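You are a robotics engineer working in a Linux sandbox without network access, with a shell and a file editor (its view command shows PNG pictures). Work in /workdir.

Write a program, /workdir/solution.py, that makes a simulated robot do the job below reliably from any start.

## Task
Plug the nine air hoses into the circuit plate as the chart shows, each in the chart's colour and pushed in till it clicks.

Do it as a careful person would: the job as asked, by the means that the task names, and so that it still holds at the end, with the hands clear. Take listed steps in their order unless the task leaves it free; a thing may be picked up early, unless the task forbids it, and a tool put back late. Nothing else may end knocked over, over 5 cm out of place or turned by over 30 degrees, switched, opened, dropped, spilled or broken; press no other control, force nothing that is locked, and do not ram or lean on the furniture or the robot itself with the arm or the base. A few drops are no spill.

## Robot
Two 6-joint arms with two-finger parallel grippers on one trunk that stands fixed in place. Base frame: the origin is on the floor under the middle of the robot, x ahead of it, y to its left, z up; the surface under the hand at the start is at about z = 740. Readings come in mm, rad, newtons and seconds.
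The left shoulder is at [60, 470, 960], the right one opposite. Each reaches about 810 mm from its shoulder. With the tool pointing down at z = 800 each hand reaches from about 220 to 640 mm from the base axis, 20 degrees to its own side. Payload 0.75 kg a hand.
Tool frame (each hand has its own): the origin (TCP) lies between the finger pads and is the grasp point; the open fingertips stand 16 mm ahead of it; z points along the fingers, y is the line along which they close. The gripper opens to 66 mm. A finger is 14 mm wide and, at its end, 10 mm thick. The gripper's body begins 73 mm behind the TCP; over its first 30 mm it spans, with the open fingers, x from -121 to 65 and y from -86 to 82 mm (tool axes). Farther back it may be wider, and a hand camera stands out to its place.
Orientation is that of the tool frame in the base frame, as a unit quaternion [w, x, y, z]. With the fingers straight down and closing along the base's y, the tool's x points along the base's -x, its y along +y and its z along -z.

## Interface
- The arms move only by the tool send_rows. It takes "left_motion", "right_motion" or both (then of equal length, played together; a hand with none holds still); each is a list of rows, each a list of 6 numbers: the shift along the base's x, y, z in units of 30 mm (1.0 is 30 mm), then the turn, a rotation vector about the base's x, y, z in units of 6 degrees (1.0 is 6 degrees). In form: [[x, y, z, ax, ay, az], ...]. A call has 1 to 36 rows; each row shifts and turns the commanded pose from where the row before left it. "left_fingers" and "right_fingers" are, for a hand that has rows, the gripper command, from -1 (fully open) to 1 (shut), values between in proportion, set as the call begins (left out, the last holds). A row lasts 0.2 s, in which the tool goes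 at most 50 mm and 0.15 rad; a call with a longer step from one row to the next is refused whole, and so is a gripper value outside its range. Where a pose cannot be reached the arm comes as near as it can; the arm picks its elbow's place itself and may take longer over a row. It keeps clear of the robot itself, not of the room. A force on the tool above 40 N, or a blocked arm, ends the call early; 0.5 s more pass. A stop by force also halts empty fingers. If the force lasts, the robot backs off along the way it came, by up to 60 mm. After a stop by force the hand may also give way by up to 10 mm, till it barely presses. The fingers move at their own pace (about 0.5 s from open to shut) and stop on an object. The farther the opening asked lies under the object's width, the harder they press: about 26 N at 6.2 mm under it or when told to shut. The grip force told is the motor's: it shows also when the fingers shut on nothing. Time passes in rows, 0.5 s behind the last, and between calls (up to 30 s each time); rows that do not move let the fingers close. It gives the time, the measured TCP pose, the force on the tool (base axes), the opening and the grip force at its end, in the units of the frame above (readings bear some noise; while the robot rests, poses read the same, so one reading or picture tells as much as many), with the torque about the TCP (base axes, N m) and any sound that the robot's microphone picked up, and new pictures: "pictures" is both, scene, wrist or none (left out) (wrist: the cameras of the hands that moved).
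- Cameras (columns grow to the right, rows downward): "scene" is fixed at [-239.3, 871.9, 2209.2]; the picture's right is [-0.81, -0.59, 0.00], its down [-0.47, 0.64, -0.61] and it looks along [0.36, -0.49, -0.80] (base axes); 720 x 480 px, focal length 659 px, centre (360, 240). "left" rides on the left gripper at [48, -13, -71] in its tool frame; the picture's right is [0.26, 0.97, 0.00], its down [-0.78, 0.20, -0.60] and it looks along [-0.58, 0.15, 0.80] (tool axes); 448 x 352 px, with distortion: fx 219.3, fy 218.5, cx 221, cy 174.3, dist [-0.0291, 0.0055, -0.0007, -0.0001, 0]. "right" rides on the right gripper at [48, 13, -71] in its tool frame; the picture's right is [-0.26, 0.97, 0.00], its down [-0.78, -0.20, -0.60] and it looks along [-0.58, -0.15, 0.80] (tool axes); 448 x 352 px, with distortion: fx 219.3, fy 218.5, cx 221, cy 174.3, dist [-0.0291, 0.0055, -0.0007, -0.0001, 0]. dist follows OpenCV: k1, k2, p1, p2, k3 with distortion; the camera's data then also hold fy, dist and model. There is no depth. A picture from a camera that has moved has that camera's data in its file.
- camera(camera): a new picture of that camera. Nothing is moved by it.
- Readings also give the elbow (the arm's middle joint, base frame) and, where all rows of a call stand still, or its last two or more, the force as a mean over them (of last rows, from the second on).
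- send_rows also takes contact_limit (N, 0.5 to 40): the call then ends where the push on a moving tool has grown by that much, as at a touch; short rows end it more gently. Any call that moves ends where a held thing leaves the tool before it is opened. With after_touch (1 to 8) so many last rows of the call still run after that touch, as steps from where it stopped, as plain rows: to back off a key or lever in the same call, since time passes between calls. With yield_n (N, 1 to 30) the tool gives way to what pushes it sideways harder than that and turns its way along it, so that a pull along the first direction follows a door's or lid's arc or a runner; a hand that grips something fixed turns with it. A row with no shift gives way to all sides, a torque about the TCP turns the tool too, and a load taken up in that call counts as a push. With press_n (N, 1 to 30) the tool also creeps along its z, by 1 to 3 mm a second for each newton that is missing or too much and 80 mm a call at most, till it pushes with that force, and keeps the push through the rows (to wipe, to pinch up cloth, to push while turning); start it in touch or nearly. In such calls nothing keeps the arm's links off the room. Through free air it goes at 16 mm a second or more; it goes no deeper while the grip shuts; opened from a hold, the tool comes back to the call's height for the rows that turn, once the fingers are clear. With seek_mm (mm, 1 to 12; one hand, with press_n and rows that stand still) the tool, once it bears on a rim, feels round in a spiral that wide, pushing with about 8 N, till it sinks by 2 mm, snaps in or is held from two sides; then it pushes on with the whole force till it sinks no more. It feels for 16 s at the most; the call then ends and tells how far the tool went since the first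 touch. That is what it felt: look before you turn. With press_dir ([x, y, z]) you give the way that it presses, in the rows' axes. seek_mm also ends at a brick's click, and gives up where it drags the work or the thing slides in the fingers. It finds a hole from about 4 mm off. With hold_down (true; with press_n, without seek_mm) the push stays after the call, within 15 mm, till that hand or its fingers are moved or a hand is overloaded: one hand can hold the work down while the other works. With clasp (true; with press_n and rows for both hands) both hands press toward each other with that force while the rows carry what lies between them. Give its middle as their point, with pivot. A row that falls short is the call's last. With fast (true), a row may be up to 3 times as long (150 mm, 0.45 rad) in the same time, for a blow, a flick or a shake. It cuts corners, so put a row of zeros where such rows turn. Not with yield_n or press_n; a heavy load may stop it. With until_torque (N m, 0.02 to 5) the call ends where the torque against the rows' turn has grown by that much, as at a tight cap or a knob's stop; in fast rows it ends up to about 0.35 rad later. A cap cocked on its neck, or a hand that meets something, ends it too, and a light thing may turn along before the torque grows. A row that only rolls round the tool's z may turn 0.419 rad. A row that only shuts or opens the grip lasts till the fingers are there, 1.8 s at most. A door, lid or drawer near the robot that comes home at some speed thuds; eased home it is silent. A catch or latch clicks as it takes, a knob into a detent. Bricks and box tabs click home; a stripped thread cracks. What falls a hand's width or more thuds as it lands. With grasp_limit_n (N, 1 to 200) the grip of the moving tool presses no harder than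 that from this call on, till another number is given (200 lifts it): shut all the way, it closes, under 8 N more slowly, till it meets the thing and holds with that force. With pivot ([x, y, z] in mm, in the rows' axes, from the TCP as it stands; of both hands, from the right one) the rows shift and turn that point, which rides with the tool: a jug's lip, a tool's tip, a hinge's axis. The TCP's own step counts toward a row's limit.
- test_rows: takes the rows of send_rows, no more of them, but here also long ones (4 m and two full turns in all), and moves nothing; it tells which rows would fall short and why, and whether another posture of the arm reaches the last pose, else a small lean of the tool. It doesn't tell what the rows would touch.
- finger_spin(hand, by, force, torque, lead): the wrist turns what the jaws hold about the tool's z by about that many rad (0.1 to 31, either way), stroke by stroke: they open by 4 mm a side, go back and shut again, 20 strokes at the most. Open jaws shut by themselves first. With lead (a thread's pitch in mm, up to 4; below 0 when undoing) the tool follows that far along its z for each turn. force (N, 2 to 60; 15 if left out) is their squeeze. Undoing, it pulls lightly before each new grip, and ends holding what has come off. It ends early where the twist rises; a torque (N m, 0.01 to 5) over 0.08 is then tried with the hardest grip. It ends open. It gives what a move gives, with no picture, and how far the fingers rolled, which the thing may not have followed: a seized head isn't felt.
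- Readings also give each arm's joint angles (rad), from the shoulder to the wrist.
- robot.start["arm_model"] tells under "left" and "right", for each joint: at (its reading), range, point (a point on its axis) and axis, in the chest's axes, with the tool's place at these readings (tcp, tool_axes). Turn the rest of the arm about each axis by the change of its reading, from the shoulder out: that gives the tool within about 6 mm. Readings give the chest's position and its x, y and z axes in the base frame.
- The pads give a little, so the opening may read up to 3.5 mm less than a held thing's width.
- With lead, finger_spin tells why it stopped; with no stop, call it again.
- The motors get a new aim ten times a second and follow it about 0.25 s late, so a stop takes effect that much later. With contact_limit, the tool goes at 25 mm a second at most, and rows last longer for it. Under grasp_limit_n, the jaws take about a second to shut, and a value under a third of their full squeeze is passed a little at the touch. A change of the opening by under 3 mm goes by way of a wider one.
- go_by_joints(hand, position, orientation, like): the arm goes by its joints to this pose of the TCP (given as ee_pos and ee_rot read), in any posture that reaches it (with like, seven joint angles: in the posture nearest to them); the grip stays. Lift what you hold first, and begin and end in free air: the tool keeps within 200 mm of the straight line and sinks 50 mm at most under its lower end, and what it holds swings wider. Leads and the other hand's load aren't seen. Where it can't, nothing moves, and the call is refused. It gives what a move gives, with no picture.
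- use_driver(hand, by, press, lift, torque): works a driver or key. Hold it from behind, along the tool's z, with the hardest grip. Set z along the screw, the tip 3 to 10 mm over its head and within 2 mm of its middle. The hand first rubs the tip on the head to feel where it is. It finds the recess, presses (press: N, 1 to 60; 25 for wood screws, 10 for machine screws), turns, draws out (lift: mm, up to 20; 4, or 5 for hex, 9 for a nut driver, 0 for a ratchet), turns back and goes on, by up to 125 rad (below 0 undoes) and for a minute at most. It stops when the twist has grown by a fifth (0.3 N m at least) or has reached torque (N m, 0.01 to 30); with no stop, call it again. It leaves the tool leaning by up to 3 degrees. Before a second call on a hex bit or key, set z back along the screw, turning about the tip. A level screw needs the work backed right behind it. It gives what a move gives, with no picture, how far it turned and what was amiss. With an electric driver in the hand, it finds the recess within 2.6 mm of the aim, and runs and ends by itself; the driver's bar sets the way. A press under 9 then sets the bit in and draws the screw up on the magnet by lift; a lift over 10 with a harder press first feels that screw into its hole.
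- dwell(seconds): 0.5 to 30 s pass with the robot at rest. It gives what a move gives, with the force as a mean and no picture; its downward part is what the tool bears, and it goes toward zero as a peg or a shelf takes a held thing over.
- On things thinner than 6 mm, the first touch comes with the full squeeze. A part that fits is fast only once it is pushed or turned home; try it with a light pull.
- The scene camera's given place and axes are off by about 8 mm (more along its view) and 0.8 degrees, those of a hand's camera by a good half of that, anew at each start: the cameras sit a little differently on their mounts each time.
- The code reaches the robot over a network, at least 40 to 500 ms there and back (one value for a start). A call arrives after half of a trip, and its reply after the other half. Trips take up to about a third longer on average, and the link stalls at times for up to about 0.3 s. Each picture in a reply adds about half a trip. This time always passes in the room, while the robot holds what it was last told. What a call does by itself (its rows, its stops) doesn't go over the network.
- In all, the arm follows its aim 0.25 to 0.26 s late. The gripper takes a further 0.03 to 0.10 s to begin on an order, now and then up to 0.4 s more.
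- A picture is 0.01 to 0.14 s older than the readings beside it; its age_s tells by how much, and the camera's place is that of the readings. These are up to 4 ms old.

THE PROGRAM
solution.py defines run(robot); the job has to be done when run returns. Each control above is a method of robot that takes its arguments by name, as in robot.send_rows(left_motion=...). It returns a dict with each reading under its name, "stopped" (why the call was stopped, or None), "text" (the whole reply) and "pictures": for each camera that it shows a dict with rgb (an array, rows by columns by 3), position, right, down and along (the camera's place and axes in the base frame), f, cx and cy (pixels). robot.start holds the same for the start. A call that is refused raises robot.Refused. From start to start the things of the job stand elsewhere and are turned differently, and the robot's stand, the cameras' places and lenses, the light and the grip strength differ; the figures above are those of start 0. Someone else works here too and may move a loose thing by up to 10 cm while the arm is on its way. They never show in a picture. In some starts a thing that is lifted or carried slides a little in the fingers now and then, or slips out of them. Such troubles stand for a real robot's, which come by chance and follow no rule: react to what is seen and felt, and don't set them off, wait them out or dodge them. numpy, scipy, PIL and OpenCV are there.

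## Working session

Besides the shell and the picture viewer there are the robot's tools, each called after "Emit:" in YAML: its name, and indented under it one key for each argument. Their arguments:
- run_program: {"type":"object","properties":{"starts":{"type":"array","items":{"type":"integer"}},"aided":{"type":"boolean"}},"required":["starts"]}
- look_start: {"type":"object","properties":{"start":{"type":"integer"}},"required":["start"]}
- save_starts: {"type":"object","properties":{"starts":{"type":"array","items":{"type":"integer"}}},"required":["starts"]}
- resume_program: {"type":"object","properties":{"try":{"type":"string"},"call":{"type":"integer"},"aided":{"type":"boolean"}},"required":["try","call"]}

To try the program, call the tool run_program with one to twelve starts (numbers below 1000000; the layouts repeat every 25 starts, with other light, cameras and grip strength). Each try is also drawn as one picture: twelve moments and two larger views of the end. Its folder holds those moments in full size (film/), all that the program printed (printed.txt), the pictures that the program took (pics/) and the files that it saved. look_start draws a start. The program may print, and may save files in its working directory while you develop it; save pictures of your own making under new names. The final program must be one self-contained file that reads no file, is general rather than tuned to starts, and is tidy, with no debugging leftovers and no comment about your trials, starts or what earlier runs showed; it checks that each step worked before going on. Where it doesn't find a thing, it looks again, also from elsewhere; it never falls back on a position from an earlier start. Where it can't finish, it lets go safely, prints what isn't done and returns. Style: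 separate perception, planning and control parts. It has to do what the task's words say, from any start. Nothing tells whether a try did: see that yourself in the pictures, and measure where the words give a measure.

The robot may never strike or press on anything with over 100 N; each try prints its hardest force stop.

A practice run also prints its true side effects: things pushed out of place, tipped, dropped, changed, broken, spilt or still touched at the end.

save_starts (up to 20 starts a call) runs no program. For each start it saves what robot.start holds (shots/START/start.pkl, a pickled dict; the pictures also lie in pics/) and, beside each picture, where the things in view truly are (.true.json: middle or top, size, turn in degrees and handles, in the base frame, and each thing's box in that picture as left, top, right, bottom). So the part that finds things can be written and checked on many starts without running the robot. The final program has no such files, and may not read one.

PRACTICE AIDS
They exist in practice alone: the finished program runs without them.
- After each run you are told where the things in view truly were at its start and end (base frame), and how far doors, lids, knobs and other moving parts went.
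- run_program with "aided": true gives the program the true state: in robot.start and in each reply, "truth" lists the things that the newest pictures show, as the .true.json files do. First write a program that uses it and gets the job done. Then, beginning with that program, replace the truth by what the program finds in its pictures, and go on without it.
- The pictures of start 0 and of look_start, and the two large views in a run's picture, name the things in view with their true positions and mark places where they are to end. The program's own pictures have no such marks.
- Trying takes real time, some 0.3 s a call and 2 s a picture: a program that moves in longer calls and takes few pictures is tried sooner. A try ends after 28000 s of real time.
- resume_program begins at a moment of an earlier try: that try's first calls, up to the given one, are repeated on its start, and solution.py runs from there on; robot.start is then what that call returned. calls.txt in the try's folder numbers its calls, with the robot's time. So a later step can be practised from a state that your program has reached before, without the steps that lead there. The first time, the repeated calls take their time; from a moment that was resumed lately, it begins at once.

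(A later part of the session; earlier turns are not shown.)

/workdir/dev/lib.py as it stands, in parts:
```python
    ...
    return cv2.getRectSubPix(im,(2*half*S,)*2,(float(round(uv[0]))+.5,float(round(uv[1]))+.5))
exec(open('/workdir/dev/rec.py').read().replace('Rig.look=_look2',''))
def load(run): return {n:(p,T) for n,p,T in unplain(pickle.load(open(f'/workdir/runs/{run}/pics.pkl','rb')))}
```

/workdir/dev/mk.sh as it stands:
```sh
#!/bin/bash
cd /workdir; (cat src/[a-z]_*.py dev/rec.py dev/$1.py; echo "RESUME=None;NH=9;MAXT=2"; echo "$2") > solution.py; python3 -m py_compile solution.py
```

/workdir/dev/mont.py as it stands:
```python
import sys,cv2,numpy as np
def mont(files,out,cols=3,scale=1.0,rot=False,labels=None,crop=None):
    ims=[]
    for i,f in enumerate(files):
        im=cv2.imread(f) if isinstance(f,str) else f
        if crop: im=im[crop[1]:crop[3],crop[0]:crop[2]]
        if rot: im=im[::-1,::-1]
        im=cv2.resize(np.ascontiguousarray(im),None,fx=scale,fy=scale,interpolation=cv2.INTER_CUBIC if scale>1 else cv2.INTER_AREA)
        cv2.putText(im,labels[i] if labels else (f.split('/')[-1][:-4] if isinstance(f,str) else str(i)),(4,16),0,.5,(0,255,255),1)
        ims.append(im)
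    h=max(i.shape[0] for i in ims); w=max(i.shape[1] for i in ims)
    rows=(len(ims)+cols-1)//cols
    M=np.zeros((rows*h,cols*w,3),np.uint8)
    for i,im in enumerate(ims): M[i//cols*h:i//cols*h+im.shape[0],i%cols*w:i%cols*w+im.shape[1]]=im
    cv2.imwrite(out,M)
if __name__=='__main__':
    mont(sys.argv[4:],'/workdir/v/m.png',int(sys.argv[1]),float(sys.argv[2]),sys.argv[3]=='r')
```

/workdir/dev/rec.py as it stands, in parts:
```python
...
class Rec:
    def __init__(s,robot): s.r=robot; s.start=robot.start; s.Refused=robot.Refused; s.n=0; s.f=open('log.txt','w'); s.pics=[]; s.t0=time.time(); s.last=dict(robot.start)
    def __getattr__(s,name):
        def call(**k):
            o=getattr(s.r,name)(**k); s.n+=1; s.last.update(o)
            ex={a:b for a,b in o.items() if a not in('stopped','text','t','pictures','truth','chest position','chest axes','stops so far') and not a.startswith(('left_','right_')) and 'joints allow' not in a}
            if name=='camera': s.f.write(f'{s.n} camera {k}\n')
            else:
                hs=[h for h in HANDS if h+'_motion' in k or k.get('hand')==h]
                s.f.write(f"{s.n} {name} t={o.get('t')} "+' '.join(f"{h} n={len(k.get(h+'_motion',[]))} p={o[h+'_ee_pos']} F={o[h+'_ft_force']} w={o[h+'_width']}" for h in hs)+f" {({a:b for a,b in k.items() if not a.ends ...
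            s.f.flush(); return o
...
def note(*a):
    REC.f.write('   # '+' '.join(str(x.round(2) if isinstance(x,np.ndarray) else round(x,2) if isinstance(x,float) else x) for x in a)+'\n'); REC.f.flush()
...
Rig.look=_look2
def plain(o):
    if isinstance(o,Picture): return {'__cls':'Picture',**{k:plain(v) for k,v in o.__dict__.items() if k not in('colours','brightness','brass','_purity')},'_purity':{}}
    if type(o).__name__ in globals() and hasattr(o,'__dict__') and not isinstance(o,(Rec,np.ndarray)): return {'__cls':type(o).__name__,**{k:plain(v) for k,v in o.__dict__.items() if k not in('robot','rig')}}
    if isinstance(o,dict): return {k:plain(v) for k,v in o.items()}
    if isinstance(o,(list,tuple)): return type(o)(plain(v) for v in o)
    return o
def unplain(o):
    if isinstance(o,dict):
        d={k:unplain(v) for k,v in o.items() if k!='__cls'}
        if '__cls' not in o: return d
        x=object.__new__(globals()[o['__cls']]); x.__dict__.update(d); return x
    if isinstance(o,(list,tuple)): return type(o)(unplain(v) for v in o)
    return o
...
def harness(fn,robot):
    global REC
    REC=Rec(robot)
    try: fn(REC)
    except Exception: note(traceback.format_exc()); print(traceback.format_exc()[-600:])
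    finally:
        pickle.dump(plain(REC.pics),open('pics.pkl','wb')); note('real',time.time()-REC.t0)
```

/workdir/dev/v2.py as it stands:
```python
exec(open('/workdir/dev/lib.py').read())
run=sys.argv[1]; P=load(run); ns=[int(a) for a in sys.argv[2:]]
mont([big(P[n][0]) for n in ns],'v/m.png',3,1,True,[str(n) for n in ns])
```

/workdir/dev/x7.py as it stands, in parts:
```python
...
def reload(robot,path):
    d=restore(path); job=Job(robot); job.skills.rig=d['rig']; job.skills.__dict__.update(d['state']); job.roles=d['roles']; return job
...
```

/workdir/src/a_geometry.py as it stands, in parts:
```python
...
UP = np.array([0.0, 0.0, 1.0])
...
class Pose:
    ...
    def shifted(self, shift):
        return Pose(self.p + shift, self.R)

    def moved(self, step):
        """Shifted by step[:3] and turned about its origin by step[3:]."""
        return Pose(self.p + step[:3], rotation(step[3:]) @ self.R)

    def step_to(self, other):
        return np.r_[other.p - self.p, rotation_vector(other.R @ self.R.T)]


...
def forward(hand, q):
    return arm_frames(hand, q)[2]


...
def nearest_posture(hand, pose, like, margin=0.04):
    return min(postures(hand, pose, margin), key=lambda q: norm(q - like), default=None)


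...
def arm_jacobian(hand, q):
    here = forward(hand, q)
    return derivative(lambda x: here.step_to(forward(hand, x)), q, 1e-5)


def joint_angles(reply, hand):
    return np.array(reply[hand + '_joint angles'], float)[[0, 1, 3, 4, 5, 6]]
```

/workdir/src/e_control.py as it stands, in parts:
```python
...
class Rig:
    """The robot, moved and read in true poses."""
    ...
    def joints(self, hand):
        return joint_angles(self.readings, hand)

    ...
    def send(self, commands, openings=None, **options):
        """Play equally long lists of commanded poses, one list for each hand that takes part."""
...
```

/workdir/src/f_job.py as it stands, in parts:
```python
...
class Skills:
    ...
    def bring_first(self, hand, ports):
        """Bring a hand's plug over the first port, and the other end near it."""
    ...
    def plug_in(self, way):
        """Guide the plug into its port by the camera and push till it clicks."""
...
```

```bash
cd /workdir; grep -E '^(59|106|113) ' runs/015_start0/log.txt; sed -n '27,$p' runs/015_start8/log.txt | cut -c1-250 | head -120; python3 dev/v2.py 015_start0 55 65 102 109 116 124
```

```text
59 send_rows t=118.7 left n=3 p=[526.9, 111.9, 811.2] F=[-1.5, -0.2, 1.0] w=12.9 {'press_n': 8, 'seek_mm': 3, 'press_dir': [0, 0, -1]} stopped in row 3 (left hand): it sank and bears again, or is held from two sides; the commanded pose is now the measured one {'the left tool went since the first touch': [-0.1, 0.0, -4.8], 'heard': 'snap', 'stopped in row 3 (left hand)': 'it sank and bears again, or is held from two sides; the commanded pose is now the measured one'}
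106 send_rows t=219.3 right n=3 p=[462.0, -66.9, 818.0] F=[-2.3, -1.9, 11.3] w=12.7 {'press_n': 8, 'seek_mm': 3, 'press_dir': [0, 0, -1]}  {'the right tool went since the first touch': [-1.7, -1.5, -5.1]}
113 send_rows t=236.1 right n=3 p=[459.6, -57.3, 812.7] F=[0.1, 0.2, -0.3] w=12.7 {'press_n': 8, 'seek_mm': 3, 'press_dir': [0, 0, -1]} stopped in row 3 (right hand): it sank and bears again, or is held from two sides; the commanded pose is now the measured one {'the right tool went since the first touch': [-2.1, 7.9, -8.7], 'stopped in row 3 (right hand)': 'it sank and bears again, or is held from two sides; the commanded pose is now the measured one'}
   # CHECKPOINT 24 24
   # >> pick
   # >> find_hose
25 send_rows t=57.2 right n=8 p=[448.3, -466.0, 891.9] F=[-6.9, 0.2, -0.3] w=65.7 {'right_fingers': -1.0}  
26 camera {'camera': 'right'}
   # [ 399.3 -484.7  746.7] ax[-1.   -0.04  0.05] q1.00 ang -87.3 right 54.0
27 send_rows t=60.0 right n=6 p=[401.2, -489.7, 806.6] F=[-0.9, 0.7, 0.3] w=27.9 {'right_fingers': 0.1515151515151515}  
28 camera {'camera': 'right'}
29 send_rows t=62.1 right n=5 p=[400.7, -490.8, 771.0] F=[1.9, 1.0, 1.0] w=27.9   
30 camera {'camera': 'right'}
   # >> settle right
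31 send_rows t=63.6 right n=2 p=[399.8, -490.2, 763.8] F=[-7.0, 0.1, 2.4] w=27.9   
32 send_rows t=64.6 right n=2 p=[401.8, -490.4, 764.3] F=[-8.1, 0.6, 2.3] w=27.9   
   # left [-0.2  -0.13 -0.25 -0.06 -0.05 -0.09]
   # >> settle right
33 send_rows t=65.6 right n=2 p=[401.1, -490.4, 759.8] F=[-5.4, 0.7, 3.2] w=27.9   
   # left [ 0.51 -0.13 -0.71 -0.18 -0.41 -0.16]
   # >> close right
34 send_rows t=67.0 right n=3 p=[401.7, -490.5, 759.4] F=[-6.4, 0.5, 4.7] w=12.3 {'right_fingers': 1.0}  
35 camera {'camera': 'right'}
   # expected [-0.9 -0.2 12.4] ax[0.8  0.   0.59] q1.00 ang 53.6 got [-0.7  0.2 13.2] ax[0.84 0.02 0.54] q0.85 ang 57.5
36 send_rows t=69.3 right n=7 p=[426.2, -489.6, 824.9] F=[-0.5, -0.4, -4.7] w=12.2   
37 send_rows t=73.3 right n=17 p=[455.0, -488.2, 1155.0] F=[0.1, 0.6, -3.0] w=12.2   
   # CHECKPOINT 37 37
   # >> hand_over
38 send_rows t=77.9 right n=19 p=[403.0, -105.9, 1153.7] F=[0.3, -1.0, 0.9] w=12.2   
39 send_rows t=81.5 left n=15 p=[440.2, 32.5, 1023.7] F=[-4.7, 4.9, 0.7] w=65.9 {'left_fingers': -1.0}  
40 dwell t=83.1  {'seconds': 1.0}  
41 camera {'camera': 'left'}
42 send_rows t=85.3 left n=6 p=[449.9, -11.2, 1008.0] F=[-5.7, 5.6, -0.3] w=65.9   
43 camera {'camera': 'left'}
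44 send_rows t=87.4 left n=5 p=[452.3, -41.0, 995.1] F=[-3.2, 5.3, 0.8] w=65.9   
45 camera {'camera': 'left'}
   # >> settle left
46 send_rows t=89.3 left n=4 p=[457.7, -38.3, 1000.4] F=[-7.3, 5.7, -1.6] w=65.9   
47 send_rows t=90.5 left n=3 p=[451.2, -41.5, 997.2] F=[-8.5, 6.7, -1.5] w=65.9   
48 send_rows t=91.5 left n=2 p=[450.0, -44.1, 997.4] F=[-7.9, 7.7, -1.6] w=65.9   
   # left [ 0.55  0.28  1.4  -0.17 -0.21 -0.01]
   # >> close left
49 send_rows t=93.0 left n=3 p=[450.2, -44.4, 997.5] F=[-5.3, 4.9, 0.5] w=12.5 {'left_fingers': 1.0}  
50 camera {'camera': 'left'}
   # expected [0.5 0.6 8.4] ax[0.81 0.   0.59] q1.00 ang 53.8 got [0.5 1.1 9. ] ax[ 0.83 -0.02  0.56] q0.83 ang 56.2
51 send_rows t=94.9 right n=5 p=[403.4, -105.6, 1108.6] F=[8.2, 8.5, 5.5] w=12.2   
   # CHECKPOINT 51 51
   # >> bring_first right ('A2', 'C1')
52 send_rows t=99.0 left n=15 p=[619.4, 65.3, 990.4] F=[-7.1, 3.0, 0.7] w=12.5 right n=15 p=[543.5, 47.7, 908.3] F=[-6.5, -5.1, 2.0] w=12.2   
53 send_rows t=100.8 left n=6 p=[621.8, 64.3, 933.2] F=[1.2, -0.1, 3.1] w=12.6 right n=6 p=[542.1, 46.9, 852.4] F=[0.1, -0.3, 3.7] w=12.2   
   # >> plug_in
54 send_rows t=102.2 right n=4 p=[543.1, 46.5, 833.2] F=[-5.3, -4.9, 4.2] w=12.2   
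55 camera {'camera': 'right'}
   # held [-1.2  0.7 12.2] ax[0.81 0.   0.58] q0.90 ang 54.4 port False [-1.08  0.91 -1.  ] tip [ 2.   -2.05 17.83]
56 send_rows t=103.7 right n=3 p=[542.5, 49.6, 823.3] F=[-6.6, -5.1, 3.3] w=12.2   
   # tip [0.24 1.25 7.86]
57 send_rows t=104.7 right n=2 p=[542.9, 48.3, 820.2] F=[-7.0, -5.4, 3.7] w=12.2   
   # tip [ 0.53 -0.28  4.64]
58 send_rows t=105.7 right n=2 p=[542.1, 49.1, 817.7] F=[-6.9, -5.7, 3.8] w=12.2   
   # tip [-0.42  0.24  2.  ]
59 send_rows t=112.2 right n=3 p=[541.5, 48.7, 809.2] F=[-1.9, 0.0, -0.9] w=12.2 {'press_n': 8, 'seek_mm': 3, 'press_dir': [0, 0, -1]} stopped in row 3 (right hand): it sank and bears again, or is held from two sides; the commanded pose is now the me
   # seek [-0.12  0.32 -6.36]
60 send_rows t=114.0 right n=5 p=[541.1, 48.2, 809.3] F=[20.0, 18.4, -21.2] w=12.2   
61 send_rows t=115.4 right n=4 p=[542.7, 48.7, 816.2] F=[13.3, 11.5, -16.1] w=12.2   
62 camera {'camera': 'right'}
   # held [-1.2  0.7 11.6] ax[0.85 0.   0.53] q0.85 ang 58.1 port False [-1.15  1.12 -1.12] tip [-1.56 -2.31  0.9 ]
63 send_rows t=116.7 right n=2 p=[545.7, 48.1, 815.5] F=[26.4, 20.3, -21.5] w=12.2   
   # tip [ 2.58 -2.87  0.26]
64 send_rows t=117.5 right n=2 p=[545.6, 48.1, 816.4] F=[-1.5, -1.9, 0.4] w=12.2  stopped in row 2 (right hand): the force on the tool passed its limit at 40 N (the readings are from after the stop); the commanded pose is now the measured one {'stopp
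   # tip [ 2.42 -2.79  1.17]
65 send_rows t=119.3 right n=6 p=[546.9, 53.0, 831.5] F=[6.5, 5.2, -6.3] w=12.2   
   # tip [ 4.3   2.74 16.67]
66 send_rows t=139.9 right n=3 p=[557.0, 59.5, 797.0] F=[0.2, -0.9, 0.3] w=12.3 {'press_n': 8, 'seek_mm': 3, 'press_dir': [0, 0, -1]} stopped in row 3 (right hand): it sank and bears again, or is held from two sides; the commanded pose is now the mea
   # seek [ 15.64   9.94 -17.64]
67 send_rows t=141.7 right n=6 p=[560.7, 62.5, 843.5] F=[5.5, 5.3, -7.2] w=12.3   
68 send_rows t=143.3 right n=5 p=[546.7, 52.8, 847.6] F=[7.4, 7.4, -6.6] w=12.3   
69 camera {'camera': 'right'}
   # held [-1.9  1.1 12.5] ax[0.8 0.  0.6] q0.77 ang 53.4 port False [-1.21  0.41 -0.95] tip [ 5.81  6.8  33.33]
70 send_rows t=145.4 right n=6 p=[541.3, 46.7, 835.0] F=[1.7, 0.0, 1.7] w=12.3   
   # tip [-0.42 -0.05 20.09]
71 send_rows t=146.6 right n=3 p=[542.6, 46.8, 821.5] F=[-7.5, -6.1, 3.2] w=12.3   
   # tip [ 0.3  -0.24  6.32]
72 send_rows t=147.6 right n=2 p=[542.9, 47.6, 817.7] F=[-6.4, -4.7, 3.3] w=12.3   
   # tip [0.55 0.39 2.44]
73 send_rows t=154.6 right n=3 p=[541.3, 47.6, 808.0] F=[-2.6, -1.8, 2.4] w=12.2 {'press_n': 8, 'seek_mm': 3, 'press_dir': [0, 0, -1]} stopped in row 3 (right hand): it sank and bears again, or is held from two sides; the commanded pose is now the me
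   # seek [ 0.02  0.83 -7.09]
74 send_rows t=156.2 right n=5 p=[540.1, 46.3, 808.6] F=[21.2, 20.9, -21.6] w=12.3   
75 send_rows t=157.8 right n=5 p=[541.0, 45.6, 813.7] F=[11.0, 9.3, -15.4] w=12.3   
76 camera {'camera': 'right'}
   # held [-2.   0.6 13.1] ax[ 0.75 -0.01  0.66] q0.81 ang 48.7 port False [-1.07  2.44 -1.22] tip [-1.2  -2.49 -2.02]
77 send_rows t=159.3 right n=3 p=[544.0, 50.4, 828.9] F=[12.3, 10.3, -14.0] w=12.3   
   # tip [ 1.22  2.32 13.27]
78 send_rows t=161.6 right n=8 p=[545.1, 51.0, 835.9] F=[-8.7, -6.9, 2.7] w=12.3   
   # tip [ 2.1   2.76 20.18]
79 send_rows t=162.9 right n=4 p=[543.2, 49.4, 818.1] F=[-9.0, -8.3, 2.7] w=12.3   
   # tip [-0.24  0.57  1.95]
80 send_rows t=170.5 right n=3 p=[543.4, 48.2, 810.5] F=[-1.1, -0.9, 2.2] w=12.2 {'press_n': 8, 'seek_mm': 3, 'press_dir': [0, 0, -1]} stopped in row 3 (right hand): it sank and bears again, or is held from two sides; the commanded pose is now the me
   # seek [ 0.67  0.05 -5.23]
81 send_rows t=171.9 right n=4 p=[542.6, 46.8, 811.1] F=[19.5, 18.8, -15.5] w=12.3   
82 send_rows t=173.3 right n=4 p=[543.1, 47.3, 816.3] F=[16.4, 13.7, -15.3] w=12.2   
83 camera {'camera': 'right'}
   # held [-2.   0.7 12.6] ax[ 0.75 -0.02  0.66] q0.79 ang 48.6 port False [ 0.65  0.28 -1.25] tip [-2.78 -0.1   0.14]
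84 send_rows t=174.8 right n=3 p=[544.5, 46.8, 819.8] F=[24.4, 22.2, -17.5] w=12.2   
   # tip [-1.41 -0.39  3.77]
85 send_rows t=175.9 right n=2 p=[545.8, 46.9, 821.4] F=[24.6, 21.1, -16.1] w=12.2   
   # tip [ 0.02 -0.22  5.41]
86 send_rows t=176.9 right n=9 p=[545.4, 46.3, 820.9] F=[-7.1, -7.3, 0.9] w=12.2  stopped in row 2 (right hand): the force on the tool passed its limit at 40 N (the readings are from after the stop); the commanded pose is now the measured one {'stopp
   # tip [-0.35 -0.78  4.93]
87 send_rows t=184.0 right n=3 p=[543.0, 47.0, 808.3] F=[-1.2, -0.7, 1.0] w=12.2 {'press_n': 8, 'seek_mm': 3, 'press_dir': [0, 0, -1]} stopped in row 3 (right hand): it sank and bears again, or is held from two sides; the commanded pose is now the me
   # seek [-1.51  0.33 -7.37]
88 send_rows t=185.7 right n=5 p=[542.2, 46.2, 808.8] F=[2.8, 2.7, -3.6] w=12.2  stopped in row 5 (right hand): the force on the tool passed its limit at 40 N (the readings are from after the stop); the commanded pose is now the measured one {'stoppe
   # TROUBLE a move was stopped: stopped in row 5 (right hand): the force on the tool passed its limit at 40 N (the readings are from after the stop); the commanded pose is now the measured one
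   # CHECKPOINT 88 88
   # >> bring_first right ('A2', 'C1')
   # Traceback (most recent call last):
  File "solution.py", line 1690, in harness
    try: fn(REC)
         ~~^^^^^
  File "solution.py", line 1718, in go
    try: job.step(colour,tuple(ports))
         ~~~~~~~~^^^^^^^^^^^^^^^^^^^^^
  File "solution.py", line 1645, in step
    skills.plug_in(skills.bring_first(first, (name, last)))
```

View /workdir/v/m.png

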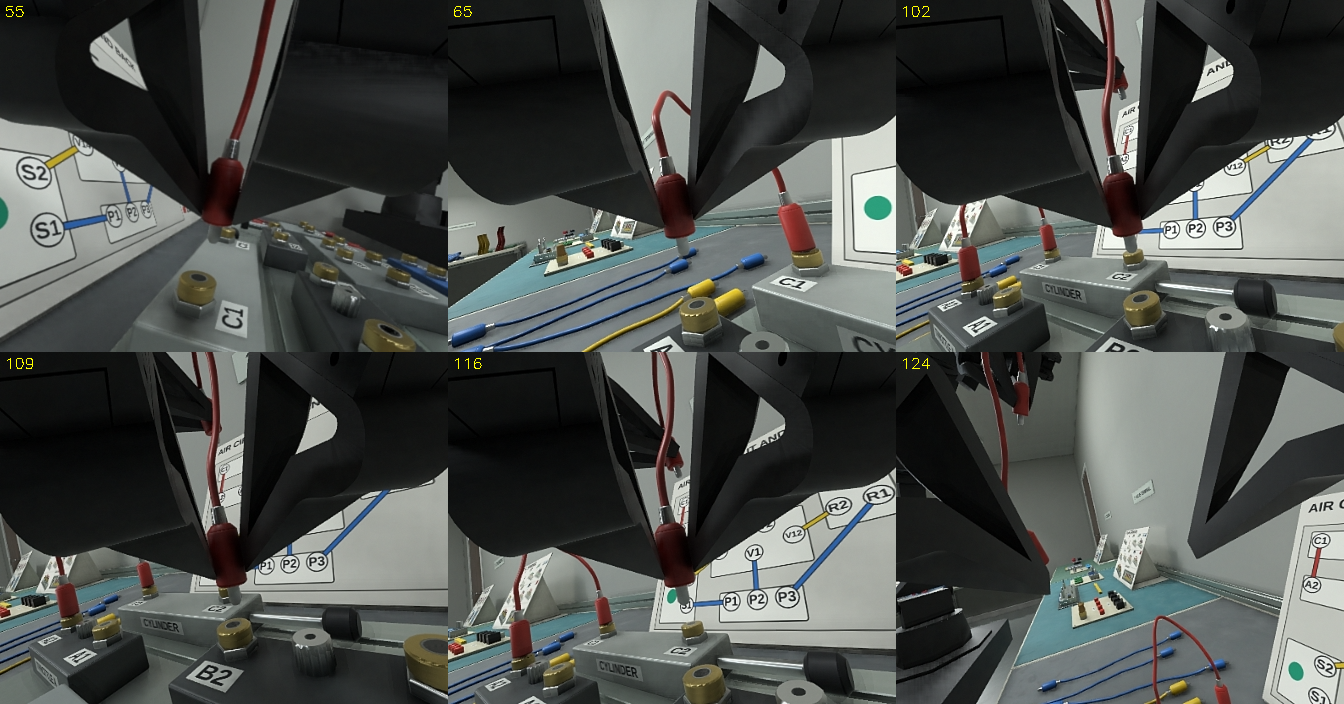

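```bash
cd /workdir; grep -n "heard" runs/015_start*/log.txt | sed -E "s/^([^ ]*) .*('heard': '[^']*').*/\1 \2/"; grep -E '^(59|73|80|87) ' runs/015_start8/log.txt | cut -c250-; python3 dev/v2.py 015_start8 55 62 69 76 83; head -c 1500 runs/015_start8/calls.txt | tail -c 300; sed -n 59,62p runs/015_start8/calls.txt | cut -c1-400
```

```text
runs/015_start0/log.txt:84:59 'heard': 'snap'
runs/015_start0/log.txt:103:69 'heard': 'snap'
easured one {'the right tool went since the first touch': [-0.3, -1.0, -6.5], 'stopped in row 3 (right hand)': 'it sank and bears again, or is held from two sides; the commanded pose is now the measured one'}
easured one {'the right tool went since the first touch': [-1.4, -1.0, -6.8], 'stopped in row 3 (right hand)': 'it sank and bears again, or is held from two sides; the commanded pose is now the measured one'}
easured one {'the right tool went since the first touch': [-0.5, -3.3, -5.8], 'stopped in row 3 (right hand)': 'it sank and bears again, or is held from two sides; the commanded pose is now the measured one'}
easured one {'the right tool went since the first touch': [-3.0, -1.3, -7.4], 'stopped in row 3 (right hand)': 'it sank and bears again, or is held from two sides; the commanded pose is now the measured one'}
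64 117.5 s send_rows
65 119.3 s send_rows
66 139.9 s send_rows
67 141.7 s send_rows
68 143.3 s send_rows
69 143.3 s camera
70 145.4 s send_rows
71 146.6 s send_rows
72 147.6 s send_rows
73 154.6 s send_rows
74 156.2 s send_rows
75 157.8 s send_rows
76 157.9 s camera
77 159.3 s send_rows
78 161.6 s s59 112.2 s send_rows
60 114.0 s send_rows
61 115.4 s send_rows
62 115.5 s camera
```

View /workdir/v/m.png

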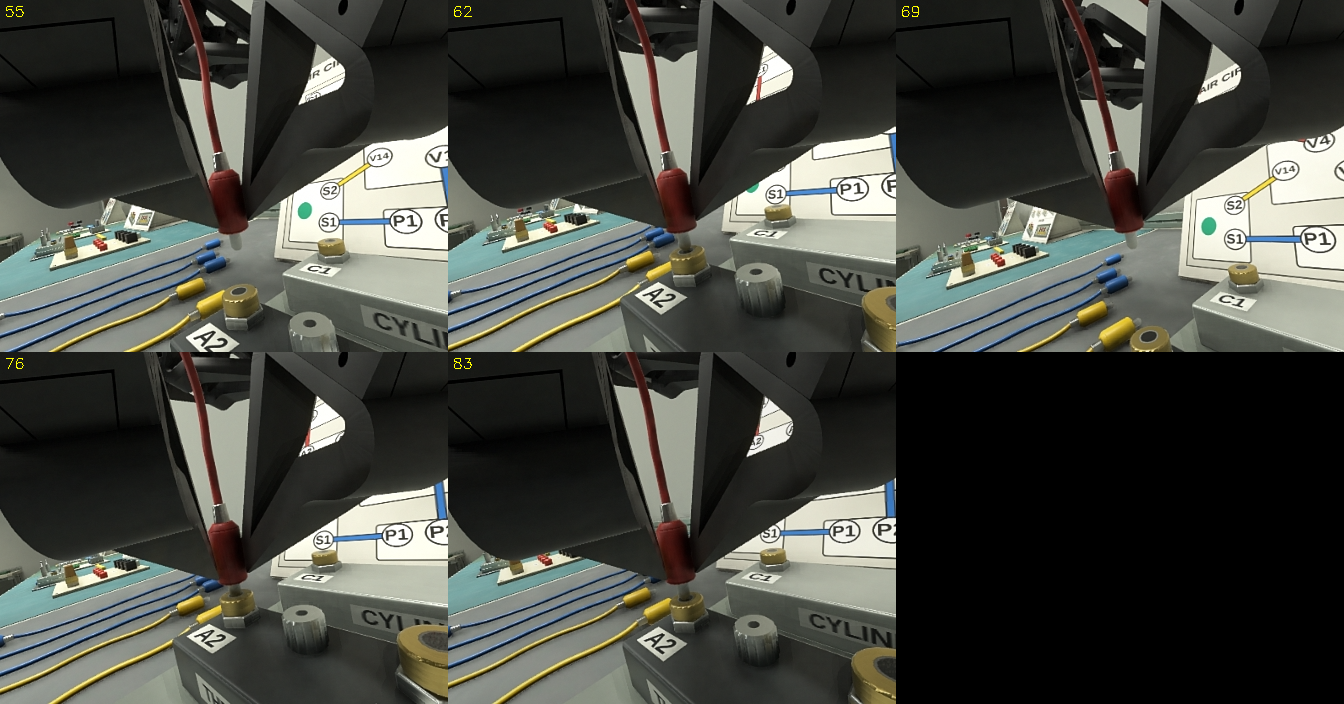

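```bash
cd /workdir; cat dev/play.py; cat dev/base.py | head -90; ls runs runs/00[1-6]*/*.pkl
```

```text
exec(open('/workdir/dev/base.py').read())
from scipy.optimize import least_squares
for s in (8,20):
  L=pickle.load(open(f'runs/007_start{s}/log.pkl','rb'))
  for k in range(3):
    E=L[51*k:51*k+51]; qc=np.array([e[0] for e in E])*1e3; q=np.array([jq(e[1],'right') for e in E])*1e3
    out=[]
    for j in range(6):
        best=None
        for lo in range(-40,30):
            for hi in range(lo,60):
                r=np.clip(q[:-1,j],qc[1:,j]+lo,qc[1:,j]+hi)-q[1:,j]; v=np.sqrt((r**2).mean())
                if best is None or v<best[0]: best=(v,lo,hi)
        out.append('[%d %d] %.1f'%(best[1],best[2],best[0]))
    print(s,k,(qc[0]/1e3).round(2),' | '.join(out))
L=pickle.load(open('runs/007_start8/log.pkl','rb'))
for i,(qc,o) in list(enumerate(L))[51:85]:
    q=jq(o,'right'); print(i,((qc-L[51][0])*1e3).round().astype(int),((q-L[51][0])*1e3).round().astype(int),((q-qc)*1e3).round().astype(int))
import numpy as np, cv2, pickle, time, os
from scipy.spatial.transform import Rotation as Rot
np.set_printoptions(precision=2, suppress=True, linewidth=200)
DOWN=np.array([[-1.,0,0],[0,1,0],[0,0,-1]])
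def q2R(q): return Rot.from_quat([q[1],q[2],q[3],q[0]]).as_matrix()
def R2q(R):
    q=Rot.from_matrix(R).as_quat(); return [float(q[3]),float(q[0]),float(q[1]),float(q[2])]
def rv(v): return Rot.from_rotvec(v).as_matrix()
def lg(R): return Rot.from_matrix(R).as_rotvec()
def Rz(d): return rv([0,0,np.radians(d)])
def Ry(d): return rv([0,np.radians(d),0])
def Rx(d): return rv([np.radians(d),0,0])
class Bot:
    def __init__(s,robot):
        s.r=robot; s.last=dict(robot.start); s.log=[robot.start]
        s.cmd={h:s.pose(h) for h in('left','right')}
    def pose(s,h): return np.array(s.last[h+'_ee_pos'],float), q2R(s.last[h+'_ee_rot'])
    def rec(s,o,tag=''):
        s.last.update(o); o=dict(o); o['tag']=tag; o['cmd']=dict(s.cmd); s.log.append(o); return o
    def save(s): pickle.dump(s.log,open('log.pkl','wb'))
    def rows(s,h,p,R,step=25,astep=0.1,n=None):
        p0,R0=s.cmd[h]; d=np.array(p,float)-p0; w=lg(R@R0.T)
        n=n or int(max(1,np.ceil(np.linalg.norm(d)/step),np.ceil(np.linalg.norm(w)/astep)))
        return [list(d/n/30)+list(np.degrees(w)/n/6) for _ in range(n)]
    def jrows(s,h,p,R,step,astep):
        p0,R0=s.cmd[h]; q0=ik(h,p0,R0)[0]; q1=ik(h,p,R)[0]
        n=int(np.ceil(max(1,np.linalg.norm(p-p0)/step,np.abs(q1-q0).max()/.2)))
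        while True:
            P=[fk(h,q0+(q1-q0)*i/n) for i in range(n+1)]
            rows=np.array([list((b[0]-a[0])/30)+list(np.degrees(lg(b[1]@a[1].T))/6) for a,b in zip(P,P[1:])])
            if np.linalg.norm(rows[:,:3],axis=1).max()*30<step*1.1 and np.radians(np.linalg.norm(rows[:,3:],axis=1).max()*6)<astep: return rows.tolist()
            n+=1
    def move(s,h,p,R=None,fing=None,pics='none',step=25,astep=0.1,hold=1,tag='',**kw):
        if R is None: R=s.cmd[h][1]
        rows=(s.jrows(h,p,R,step,astep) if kw.pop('joint',False) else s.rows(h,p,R,step,astep))+[[0]*6]*hold
        while rows:
            a={h+'_motion':rows[:36]}; rows=rows[36:]
            if fing is not None: a[h+'_fingers']=fing
            o=s.r.send_rows(pictures=pics if not rows else 'none',**a,**kw)
            s.cmd[h]=(np.array(p,float),R)
            o=s.rec(o,tag)
            ex=[k+': '+str(o[k]) for k in o if k not in('stopped','text','t','pictures','truth','tag','cmd','chest position','chest axes') and not k.startswith(('left_','right_')) and 'joints allow' not in k]
            ex=[e for e in ex if not e.startswith('stops so far')]
            if ex: print('   ',ex)
            if o['stopped'] or any('reach' in k for k in ex): s.cmd[h]=s.pose(h); break
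        pp,RR=s.pose(h)
        print(len(s.log)-1,tag,h,'t',o['t'],'p',pp,'err',pp-p,'rerr',np.degrees(lg(RR@R.T)),'F',o[h+'_ft_force'],'w',o[h+'_width'],o['stopped'] or '')
        return o
    def joints(s,h,p,R,k=0):
        q=ik(h,p,R); assert q,('no ik',h,p)
        q=q[min(k,len(q)-1)]
        o=s.r.go_by_joints(hand=h,position=[float(v) for v in p],orientation=R2q(R),like=[float(v) for v in np.insert(q,2,0)])
        s.cmd[h]=(np.array(p,float),R); o=s.rec(o,'joints'); pp,RR=s.pose(h)
        print(len(s.log)-1,'joints',h,'t',o['t'],'p',pp,'err',pp-p,'rerr',np.degrees(lg(RR@R.T)),jq(o,h),o['stopped'] or '')
    def cam(s,c,tag=''):
        return s.rec(s.r.camera(camera=c),tag)
SH={'left':np.array([60.,470,960]),'right':np.array([60.,-470,960])}
SG={'left':-1,'right':1}
def rz(a): c,s=np.cos(a),np.sin(a); return np.array([[c,-s,0],[s,c,0],[0,0,1.]])
def ry(a): c,s=np.cos(a),np.sin(a); return np.array([[c,0,s],[0,1.,0],[-s,0,c]])
LO=np.array([-3.054,-1.815,0.035,-3.054,-1.833,-3.054]); HI=np.array([3.054,1.222,3.107,3.054,2.199,3.054])
def fk(h,q):
    s=SG[h]; R0=rz(s*q[0]); R1=R0@ry(q[1]); e=SH[h]+R1@[59.55,0,300]; R2=R1@ry(q[2]); w=e+R2@[0,0,300]
    R=R2@rz(s*q[3])@ry(q[4])@rz(s*q[5]); return w+R[:,2]*199.8,R
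def ik(h,p,R):
    s=SG[h]; w=np.array(p)-R[:,2]*199.8-SH[h]; a0=np.arctan2(w[1],w[0]); r=np.hypot(w[0],w[1]); d=np.linalg.norm(w)
    L1=np.hypot(59.55,300); b=np.arctan2(59.55,300)
    c=(d*d-L1*L1-9e4)/(600*L1)
    if abs(c)>1: return []
    e=np.arccos(c); q2=e+b; q1=np.arctan2(r,w[2])-np.arctan2(300*np.sin(e),L1+300*np.cos(e))-b
    M=(rz(a0)@ry(q1+q2)).T@R; out=[]
    for sg in(1,-1):
        q4=sg*np.arccos(np.clip(M[2,2],-1,1)); q3=np.arctan2(sg*M[1,2],sg*M[0,2]); q5=np.arctan2(sg*M[2,1],-sg*M[2,0])
        q=np.array([s*a0,q1,q2,s*q3,q4,s*q5])
        if (q>LO).all() and (q<HI).all(): out.append(q)
    return out
def jq(o,h): return np.array(o[h+'_joint angles'])[[0,1,3,4,5,6]]
def tool(az,tilt,roll=0):
    return Rz(az)@Ry(-tilt)@DOWN@Rz(roll)
def proj(c,P):
    P=np.atleast_2d(P)-c['position']; x=P@c['right']; y=P@c['down']; z=P@c['along']; x=x/z; y=y/z
    if 'dist' in c:
        k1,k2,p1,p2,k3=c['dist']; r=x*x+y*y; k=1+k1*r+k2*r*r
        x,y=x*k+2*p1*x*y+p2*(r+2*x*x),y*k+p1*(r+2*y*y)+2*p2*x*y
    return np.c_[c['f']*x+c['cx'],c.get('fy',c['f'])*y+c['cy']]
def ray(c,uv):
    K=np.array([[c['f'],0,c['cx']],[0,c.get('fy',c['f']),c['cy']],[0,0,1]])
    n=cv2.undistortPoints(np.array(uv,float).reshape(-1,1,2),K,np.array(c.get('dist',np.zeros(5)),float)).reshape(-1,2)
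    d=n[:,:1]*c['right']+n[:,1:]*c['down']+c['along']; return d/np.linalg.norm(d,axis=1)[:,None]
def onz(c,uv,z):
runs/003_start0/log.pkl
runs/004_start2/log.pkl
runs/005_start2/log.pkl
runs/006_start0/log.pkl
runs/006_start1/log.pkl
runs/006_start14/log.pkl
runs/006_start2/log.pkl
runs/006_start20/log.pkl
runs/006_start8/log.pkl

runs:
003_start0
004_start2
005_start2
006_start0
006_start1
006_start14
006_start2
006_start20
006_start8
007_start20
007_start8
008_start0
008_start8
009_start0
009_start8
010_start0
010_start8
011_start0
012_start0
013_start0
014_start0
014_start18
014_start8
015_start0
015_start8
```

```bash
cd /workdir; export OMP_NUM_THREADS=1 OPENBLAS_NUM_THREADS=1; cat > dev/t22.py <<'E'
exec(open('/workdir/dev/lib.py').read())
np.set_printoptions(precision=3)
for s in (8,20):
  L=pickle.load(open(f'runs/007_start{s}/log.pkl','rb'))
  for k in range(3):
    E=L[51*k:51*k+51]; h='right'
    lag=np.array([e[0]-joint_angles(e[1],h) for e in E]); tau=[]
    for qc,o in E:
        J=arm_jacobian(h,joint_angles(o,h)); tau.append(J.T@np.r_[np.array(o[h+'_ft_force'])/1000,o[h+'_moment']])
    tau=np.array(tau); out=[]
    for j in range(6):
        A=np.c_[lag[:,j],np.ones(len(E))]; c=np.linalg.lstsq(A,tau[:,j],rcond=None)[0]; out.append('K%6.1f z%5.1f r%.2f m%.2f'%(-c[0],-c[1]/c[0]*1e3,np.std(A@c-tau[:,j]),np.abs(tau[:,j]).max()))
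    print(s,E[0][0].round(2),' | '.join(out))
E
python3 dev/t22.py
```

```text
8 [ 1.06  0.4   1.82 -1.18  0.55  1.65] K   1.5 z 69.3 r0.49 m1.06 | K  87.3 z-12.2 r0.50 m2.68 | K 132.7 z -6.1 r0.44 m1.85 | K   7.3 z  1.8 r0.22 m0.44 | K   4.8 z-27.3 r0.55 m1.02 | K   2.8 z  6.6 r0.04 m0.09
8 [ 0.48  0.4   1.81  1.18  0.44 -1.55] K  10.6 z-10.4 r0.53 m1.42 | K  97.1 z-15.2 r0.54 m2.68 | K 130.6 z -6.2 r0.64 m2.10 | K   2.3 z-14.3 r0.19 m0.34 | K  53.9 z -1.4 r0.51 m1.07 | K   1.3 z -7.8 r0.05 m0.09
8 [0.3  0.08 2.24 0.   0.82 0.3 ] K  16.1 z  1.1 r0.16 m0.40 | K  47.4 z -8.5 r0.53 m1.42 | K 170.1 z -6.7 r0.55 m2.23 | K   6.1 z  0.2 r0.10 m0.25 | K  51.9 z -3.8 r0.66 m1.53 | K   1.9 z  0.5 r0.04 m0.09
20 [ 1.06  0.4   1.82 -1.18  0.55  1.65] K  30.1 z  2.2 r0.48 m1.06 | K  94.3 z-15.1 r0.53 m2.60 | K 115.6 z -5.8 r0.60 m1.54 | K   4.2 z  0.8 r0.19 m0.40 | K  32.3 z -4.5 r0.56 m1.16 | K   0.4 z 44.1 r0.05 m0.11
20 [ 0.48  0.4   1.81  1.18  0.44 -1.55] K  -6.1 z 20.2 r0.45 m1.21 | K  84.8 z-14.2 r0.53 m2.57 | K 118.1 z -5.6 r0.59 m1.66 | K  -0.2 z 96.8 r0.15 m0.27 | K  28.5 z -4.2 r0.52 m1.17 | K   1.4 z  5.3 r0.04 m0.09
20 [0.3  0.08 2.24 0.   0.82 0.3 ] K   4.9 z  0.4 r0.17 m0.49 | K  46.9 z -8.4 r0.42 m1.53 | K 155.4 z -6.5 r0.71 m2.02 | K   8.5 z  0.3 r0.09 m0.25 | K  37.0 z -3.1 r0.66 m1.42 | K   0.7 z -2.0 r0.04 m0.08
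```

```bash
cd /workdir; python3 - <<'E'
s=open('dev/rec.py').read()
s=s.replace("def plain(o):","""_send=Rig.send
def _send2(self,commands,*a,**k):
    o=_send(self,commands,*a,**k)
    for h in commands: REC.moves.append((REC.n,h,commands[h][-1],{x:y for x,y in o.items() if x.startswith(h) or x=='stopped'},k))
    return o
Rig.send=_send2
def plain(o):""").replace("s.pics=[];","s.pics=[]; s.moves=[];").replace("note('real'","pickle.dump(plain(REC.moves),open('moves.pkl','wb')); note('real'")
s=s.replace("{o.get('stopped') or ''} {ex or ''}","{(o.get('stopped') or '')[:110]} {({a:b for a,b in ex.items() if not a.startswith('stopped')}) or ''}")
open('dev/rec.py','w').write(s)
s=open('dev/lib.py').read()
s=s.replace(".replace('Rig.look=_look2','')",".replace('Rig.look=_look2','').replace('Rig.send=_send2','')")
s+="def moves(run): return unplain(pickle.load(open(f'/workdir/runs/{run}/moves.pkl','rb')))\n"
open('dev/lib.py','w').write(s)
E
cat > /tmp/e.py <<'E'
def go(robot):
    job=reload(robot,'015_start0/cp_51.pkl'); sk=job.skills; rig=sk.rig; h='left'
    way=sk.bring_first('left',('C1','A2')); sk.plug_in(way)
    base=rig.command[h].shifted(-UP*2); q0=rig.joints(h); J=arm_jacobian(h,q0)
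    for d in ([0,0,0],[0,0,-4],[0,0,-8],[0,0,-12],[0,0,0],[4,0,-2],[-4,0,-2],[8,0,-2],[-8,0,-2],[0,4,-2],[0,-4,-2],[0,8,-2],[0,-8,-2],[0,0,0]):
        rig.send({h:[base.shifted(d)]*3})
    for j,a in enumerate((.012,.015,.02,.05,.04,.08)):
        for s in (1,-1,0):
            T=forward(h,q0+np.eye(6)[j]*a*s); rig.send({h:[rig.command[h].moved(rig.command[h].step_to(T)/2),T,T]})
E
dev/mk.sh x7 "$(cat /tmp/e.py)"
```

```text
(no output)
```

Emit:
resume_program:
  try: "015_start0"
  call: 51

```text
start 0: the program ran to its end; ended at 156 s after 40 calls; force stops 0; side effects: air red3 a is still touched; air red3 b is still touched; picture: runs/016_start0/film.png
truly, at the start (base frame, mm): air hose middle [443.0, 358.0, 743.0]; hose plug middle [298.0, 351.0, 747.0], turned -87.0 degrees; hose plug middle [588.0, 365.0, 747.0], turned -87.0 degrees; air hose middle [397.0, 312.0, 743.0]; hose plug middle [252.0, 307.0, 747.0], turned -88.0 degrees; hose plug middle [542.0, 316.0, 747.0], turned -88.0 degrees; air hose middle [457.0, 256.0, 743.0]; hose plug middle [315.0, 284.0, 747.0], turned -101.0 degrees; hose plug middle [600.0, 228.0, 747.0], turned -101.0 degrees; air hose middle [395.0, 214.0, 743.0]; hose plug middle [275.0, 211.0, 747.0], turned -89.0 degrees; hose plug middle [515.0, 217.0, 747.0], turned -89.0 degrees; air hose middle [395.0, 175.0, 743.0]; hose plug middle [274.0, 176.0, 747.0], turned -90.0 degrees; hose plug middle [515.0, 175.0, 747.0], turned -90.0 degrees; air hose middle [363.0, -332.0, 743.0]
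truly, at the end (base frame, mm): air hose middle [443.0, 358.0, 743.0]; hose plug middle [298.0, 351.0, 747.0], turned -87.0 degrees; hose plug middle [588.0, 365.0, 747.0], turned -87.0 degrees; air hose middle [397.0, 312.0, 743.0]; hose plug middle [542.0, 316.0, 747.0], turned -88.0 degrees; air hose middle [457.0, 256.0, 743.0]; air hose middle [395.0, 214.0, 743.0]; hose plug middle [275.0, 211.0, 747.0], turned -89.0 degrees; air hose middle [395.0, 175.0, 743.0]; hose plug middle [274.0, 176.0, 747.0], turned -90.0 degrees; air hose middle [363.0, -332.0, 743.0]; hose plug middle [243.0, -336.0, 747.0], turned -88.0 degrees; air hose middle [357.0, -386.0, 743.0]; hose plug middle [238.0, -374.0, 747.0], turned -96.0 degrees; hose plug middle [477.0, -399.0, 747.0], turned -96.0 degrees; air hose middle [500.0, 117.0, 909.0]
```

```bash
cd /workdir; export OMP_NUM_THREADS=1 OPENBLAS_NUM_THREADS=1; cat > dev/t23.py <<'E'
exec(open('/workdir/dev/lib.py').read())
np.set_printoptions(precision=1)
M=[m for m in moves(sys.argv[1]) if m[1]=='left']; X=[];Y=[]
for n,h,T,o,k in M:
    q=joint_angles(o,h); qc=nearest_posture(h,T,q); J=arm_jacobian(h,q); tau=J.T@np.r_[np.array(o[h+'_ft_force'])/1000,o[h+'_moment']]
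    print(n,o[h+'_ee_pos'],o[h+'_ft_force'],((qc-q)*1e3),tau.round(2)*10); X.append(qc-q);Y.append(tau)
X=np.array(X)[8:];Y=np.array(Y)[8:]; print(q.round(2)*1)
for j in range(6):
    A=np.c_[X[:,j],np.ones(len(X))]; c=np.linalg.lstsq(A,Y[:,j],rcond=None)[0]; print('K%6.1f z%5.1f r%.2f'%(c[0],-c[1]/c[0]*1e3,np.std(A@c-Y[:,j])))
E
python3 dev/t23.py 016_start0; grep heard runs/016_start0/log.txt | cut -c1-20,150-
```

```text
1 [526.7, 111.1, 911.0] [10.0, -3.9, 0.8] [ -3.6 -36.   -4.2  11.   -1.2   0.3] [-15.8  -8.8 -27.2   7.1 -16.9  -0.3]
2 [527.0, 110.4, 854.8] [1.6, -1.2, 1.7] [-1.2 -6.2 -7.9 -1.3  3.3 11.5] [  2.  -10.9  -9.7   3.5   0.4  -0.4]
3 [526.3, 111.2, 834.6] [-7.7, 3.8, 2.5] [ -1.2  -7.1 -10.9  13.3  -2.6  -5.3] [11.6 -2.6 17.2 -5.3 16.6 -0.2]
5 [528.5, 109.5, 831.6] [1.8, -0.3, 1.9] [-1.2 -5.9 -3.4  6.6 -1.   0.9] [ -3.2 -12.4 -10.    3.   -0.2  -0.4]
6 [527.2, 110.2, 826.2] [0.7, 0.0, 1.4] [-4.3 -4.4 -5.4  4.7  3.   5.4] [-0.7 -8.3 -5.6  1.7  1.5 -0.4]
7 [526.8, 110.9, 823.6] [-4.0, 1.7, 2.5] [ -4.9  -3.3 -12.9   4.7   5.    3.4] [ 7.4 -7.7  5.5 -0.4 10.   0.3]
8 [527.3, 111.7, 812.4] [-1.8, 0.8, 3.1] [  2.1 -35.3  -7.9 -28.3  -2.   45.4] [  1.5 -15.4  -4.2   2.3   3.8  -0.1]
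9 [527.3, 111.6, 812.4] [-3.0, 0.8, 1.6] [ 0.2  3.4 -0.8  3.5  0.6 -4.4] [ 6.4 -4.5  4.2 -0.4  5.9  0.3]
10 [527.3, 111.6, 812.4] [-5.7, 4.2, 4.5] [  0.2  12.2  -2.9   7.6  -1.4 -10. ] [  0.4 -14.9   6.9  -2.4  11.2   0.3]
11 [527.5, 111.6, 812.3] [-12.7, 8.9, 11.1] [  0.2  19.1  -2.3  11.8  -7.4 -15.5] [  3.2 -39.5  11.8  -3.7  26.2   0.6]
12 [527.8, 111.6, 811.9] [-13.9, 9.7, 13.5] [  1.2  23.1  -0.8   9.8 -14.3 -20.8] [  4.1 -49.7   9.9  -2.1  30.8   1.5]
13 [527.5, 111.7, 812.0] [5.1, -0.1, 2.0] [ 1.2 -1.6  4.2 -0.5 -8.4 -2.4] [-16.3 -16.7 -17.9   6.2  -5.4   0.9]
14 [527.6, 111.4, 812.0] [-12.6, 5.5, 5.9] [ -2.7  13.6 -11.    8.6  -3.4  -7. ] [ 17.8 -12.5  22.6  -5.4  23.8   1.2]
15 [527.1, 111.8, 812.0] [8.9, -3.4, 1.8] [ 3.2 -0.8 11.9 -1.5 -5.2 -1.2] [-14.2 -23.9 -32.4  10.8 -11.5  -0.5]
16 [528.0, 111.3, 811.7] [-19.1, 10.2, 8.3] [ -4.5  15.6 -17.6  15.7 -13.3 -12.6] [ 19.7 -13.3  38.7 -11.2  36.7   1.7]
17 [526.6, 111.8, 812.0] [16.2, -8.9, 0.4] [ 6.1 -4.2 18.2 -8.4  3.1  7.8] [-15.  -30.4 -55.5  19.2 -23.5  -1.3]
18 [526.7, 111.5, 812.1] [-2.6, -2.5, 0.2] [-9.1  8.5 -3.8 -1.8 10.6 12.2] [19.1 -0.8  1.8  1.3  3.6 -0.6]
19 [527.2, 111.3, 811.9] [-7.0, 5.0, 4.2] [  5.5  14.1 -11.1   6.7  -3.4   1.6] [  2.1 -10.2  13.   -5.5  13.3   0.3]
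20 [526.7, 111.8, 811.8] [7.7, -8.1, -0.1] [-14.4   1.4   7.1  -9.2   7.7  11.8] [  9.3 -15.9 -30.5  11.8 -12.3  -1. ]
21 [527.6, 111.3, 811.8] [-15.3, 11.0, 8.5] [ 14.7  14.5 -18.6   5.7  -8.4   2.5] [  2.8 -19.1  29.5  -9.5  29.3   1.5]
22 [527.4, 111.4, 811.8] [-1.9, 1.4, 3.5] [ 0.2  1.4  1.2  3.5 -1.4 -2.4] [ -0.1 -15.8  -3.1   0.7   4.3   0.2]
23 [527.3, 111.4, 811.9] [-0.7, 2.4, 2.0] [12. -2.  2. -2. -2.  4.] [-9.1 -8.5 -0.9 -1.   0.7  0.2]
24 [527.2, 111.4, 811.9] [-1.2, -0.8, -0.2] [-12.  -2.   3.   1.  -2.   0.] [ 8.5  2.9  3.5 -1.3  2.4 -0.1]
25 [527.2, 111.5, 811.9] [-2.6, 1.2, 0.9] [-0. -2.  2. -2. -2.  2.] [ 4.3  0.2  6.6 -1.3  6.2  0.8]
26 [527.3, 111.4, 811.9] [-4.3, 2.7, 6.0] [ 0. 15.  2.  0. -2.  2.] [  2.3 -26.4  -3.    2.5  10.8   0.4]
27 [527.3, 111.4, 811.8] [1.5, -0.5, 0.1] [  0. -17.   2.   1.  -2.  -2.] [-4.7 -2.9 -4.8  2.3 -4.   0.8]
28 [527.2, 111.4, 811.9] [1.4, -1.0, 0.3] [-0. -0.  2.  1. -2.  4.] [ 0.7 -3.2 -4.7  2.1 -0.5  0.4]
29 [526.9, 111.7, 811.9] [6.9, -5.1, 1.9] [ -0.   4.   8. -20.   5.  14.] [ -2.1 -24.8 -31.4  13.1  -9.6  -0.5]
30 [527.2, 111.2, 811.9] [-13.5, 5.4, 0.6] [ -2.  -0. -17.  10.   1.   4.] [ 21.3  18.6  40.6 -13.1  20.8   0.9]
31 [527.0, 111.4, 811.9] [2.4, -0.6, -0.1] [-2. -0.  0.  1.  0. 11.] [-5.  -2.6 -6.3  0.5 -4.2 -0.5]
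32 [527.3, 111.6, 812.0] [-3.2, 3.5, -0.7] [ 1. -0. -9. 29.  1. -2.] [-2.8 12.  16.1 -9.   4.6 -0.3]
33 [526.3, 111.0, 811.9] [6.8, -5.3, 1.8] [ -4.   4.   5. -28.   1.   9.] [  0.6 -23.1 -29.9  13.5  -7.5   0.1]
34 [526.6, 111.1, 811.8] [2.6, -0.5, -0.8] [-2.  4. -2.  5.  3. 11.] [-5.2  1.9 -3.9 -0.2 -3.6 -0.1]
35 [526.3, 111.8, 812.6] [8.9, -8.2, -2.9] [ 1. -0.  2. -2. 29. 23.] [  4.5  -3.2 -26.9   8.9 -18.7  -2. ]
36 [527.7, 110.8, 811.5] [-7.3, 7.3, 9.8] [ -6.   5.  -4.   5. -23. -12.] [ -5.5 -37.2   2.9   0.4  21.    2.4]
37 [526.9, 111.0, 812.0] [-0.1, -0.5, 0.0] [-4.  5. -5.  1. 10. 11.] [ 2.   0.2  0.  -1.5 -1.7 -0.2]
38 [527.4, 111.1, 812.2] [-0.6, -2.9, 0.6] [-4.  4. -5. -0. 10. 21.] [14.5 -6.6 -5.7  3.5  1.1 -1.2]
39 [526.0, 111.1, 812.0] [-0.8, 0.8, 1.0] [-4.  4. -5.  1.  3.  0.] [-1.5 -3.7  0.5 -1.3  0.3  0.1]
40 [526.4, 111.0, 812.0] [-0.5, -0.5, -0.3] [-2.  4. -5. -0.  5. 19.] [ 5.7  2.   1.6 -1.1  2.2 -0.9]
[ 0.4  0.9  1.3  1.3  1.  -2.1]
K -76.5 z  1.7 r0.84
K -90.5 z -8.5 r1.30
K-236.3 z -2.3 r0.84
K -59.4 z  3.1 r0.44
K-104.1 z  4.2 r1.11
K  -7.1 z  4.9 r0.06
8 send_rows t=117.2  (left hand): it sank and bears again, or is held from two sides; the commanded pose is now th {'the left tool went since the first touch': [0.0, 0.0, -5.1], 'heard': 'snap'}
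```

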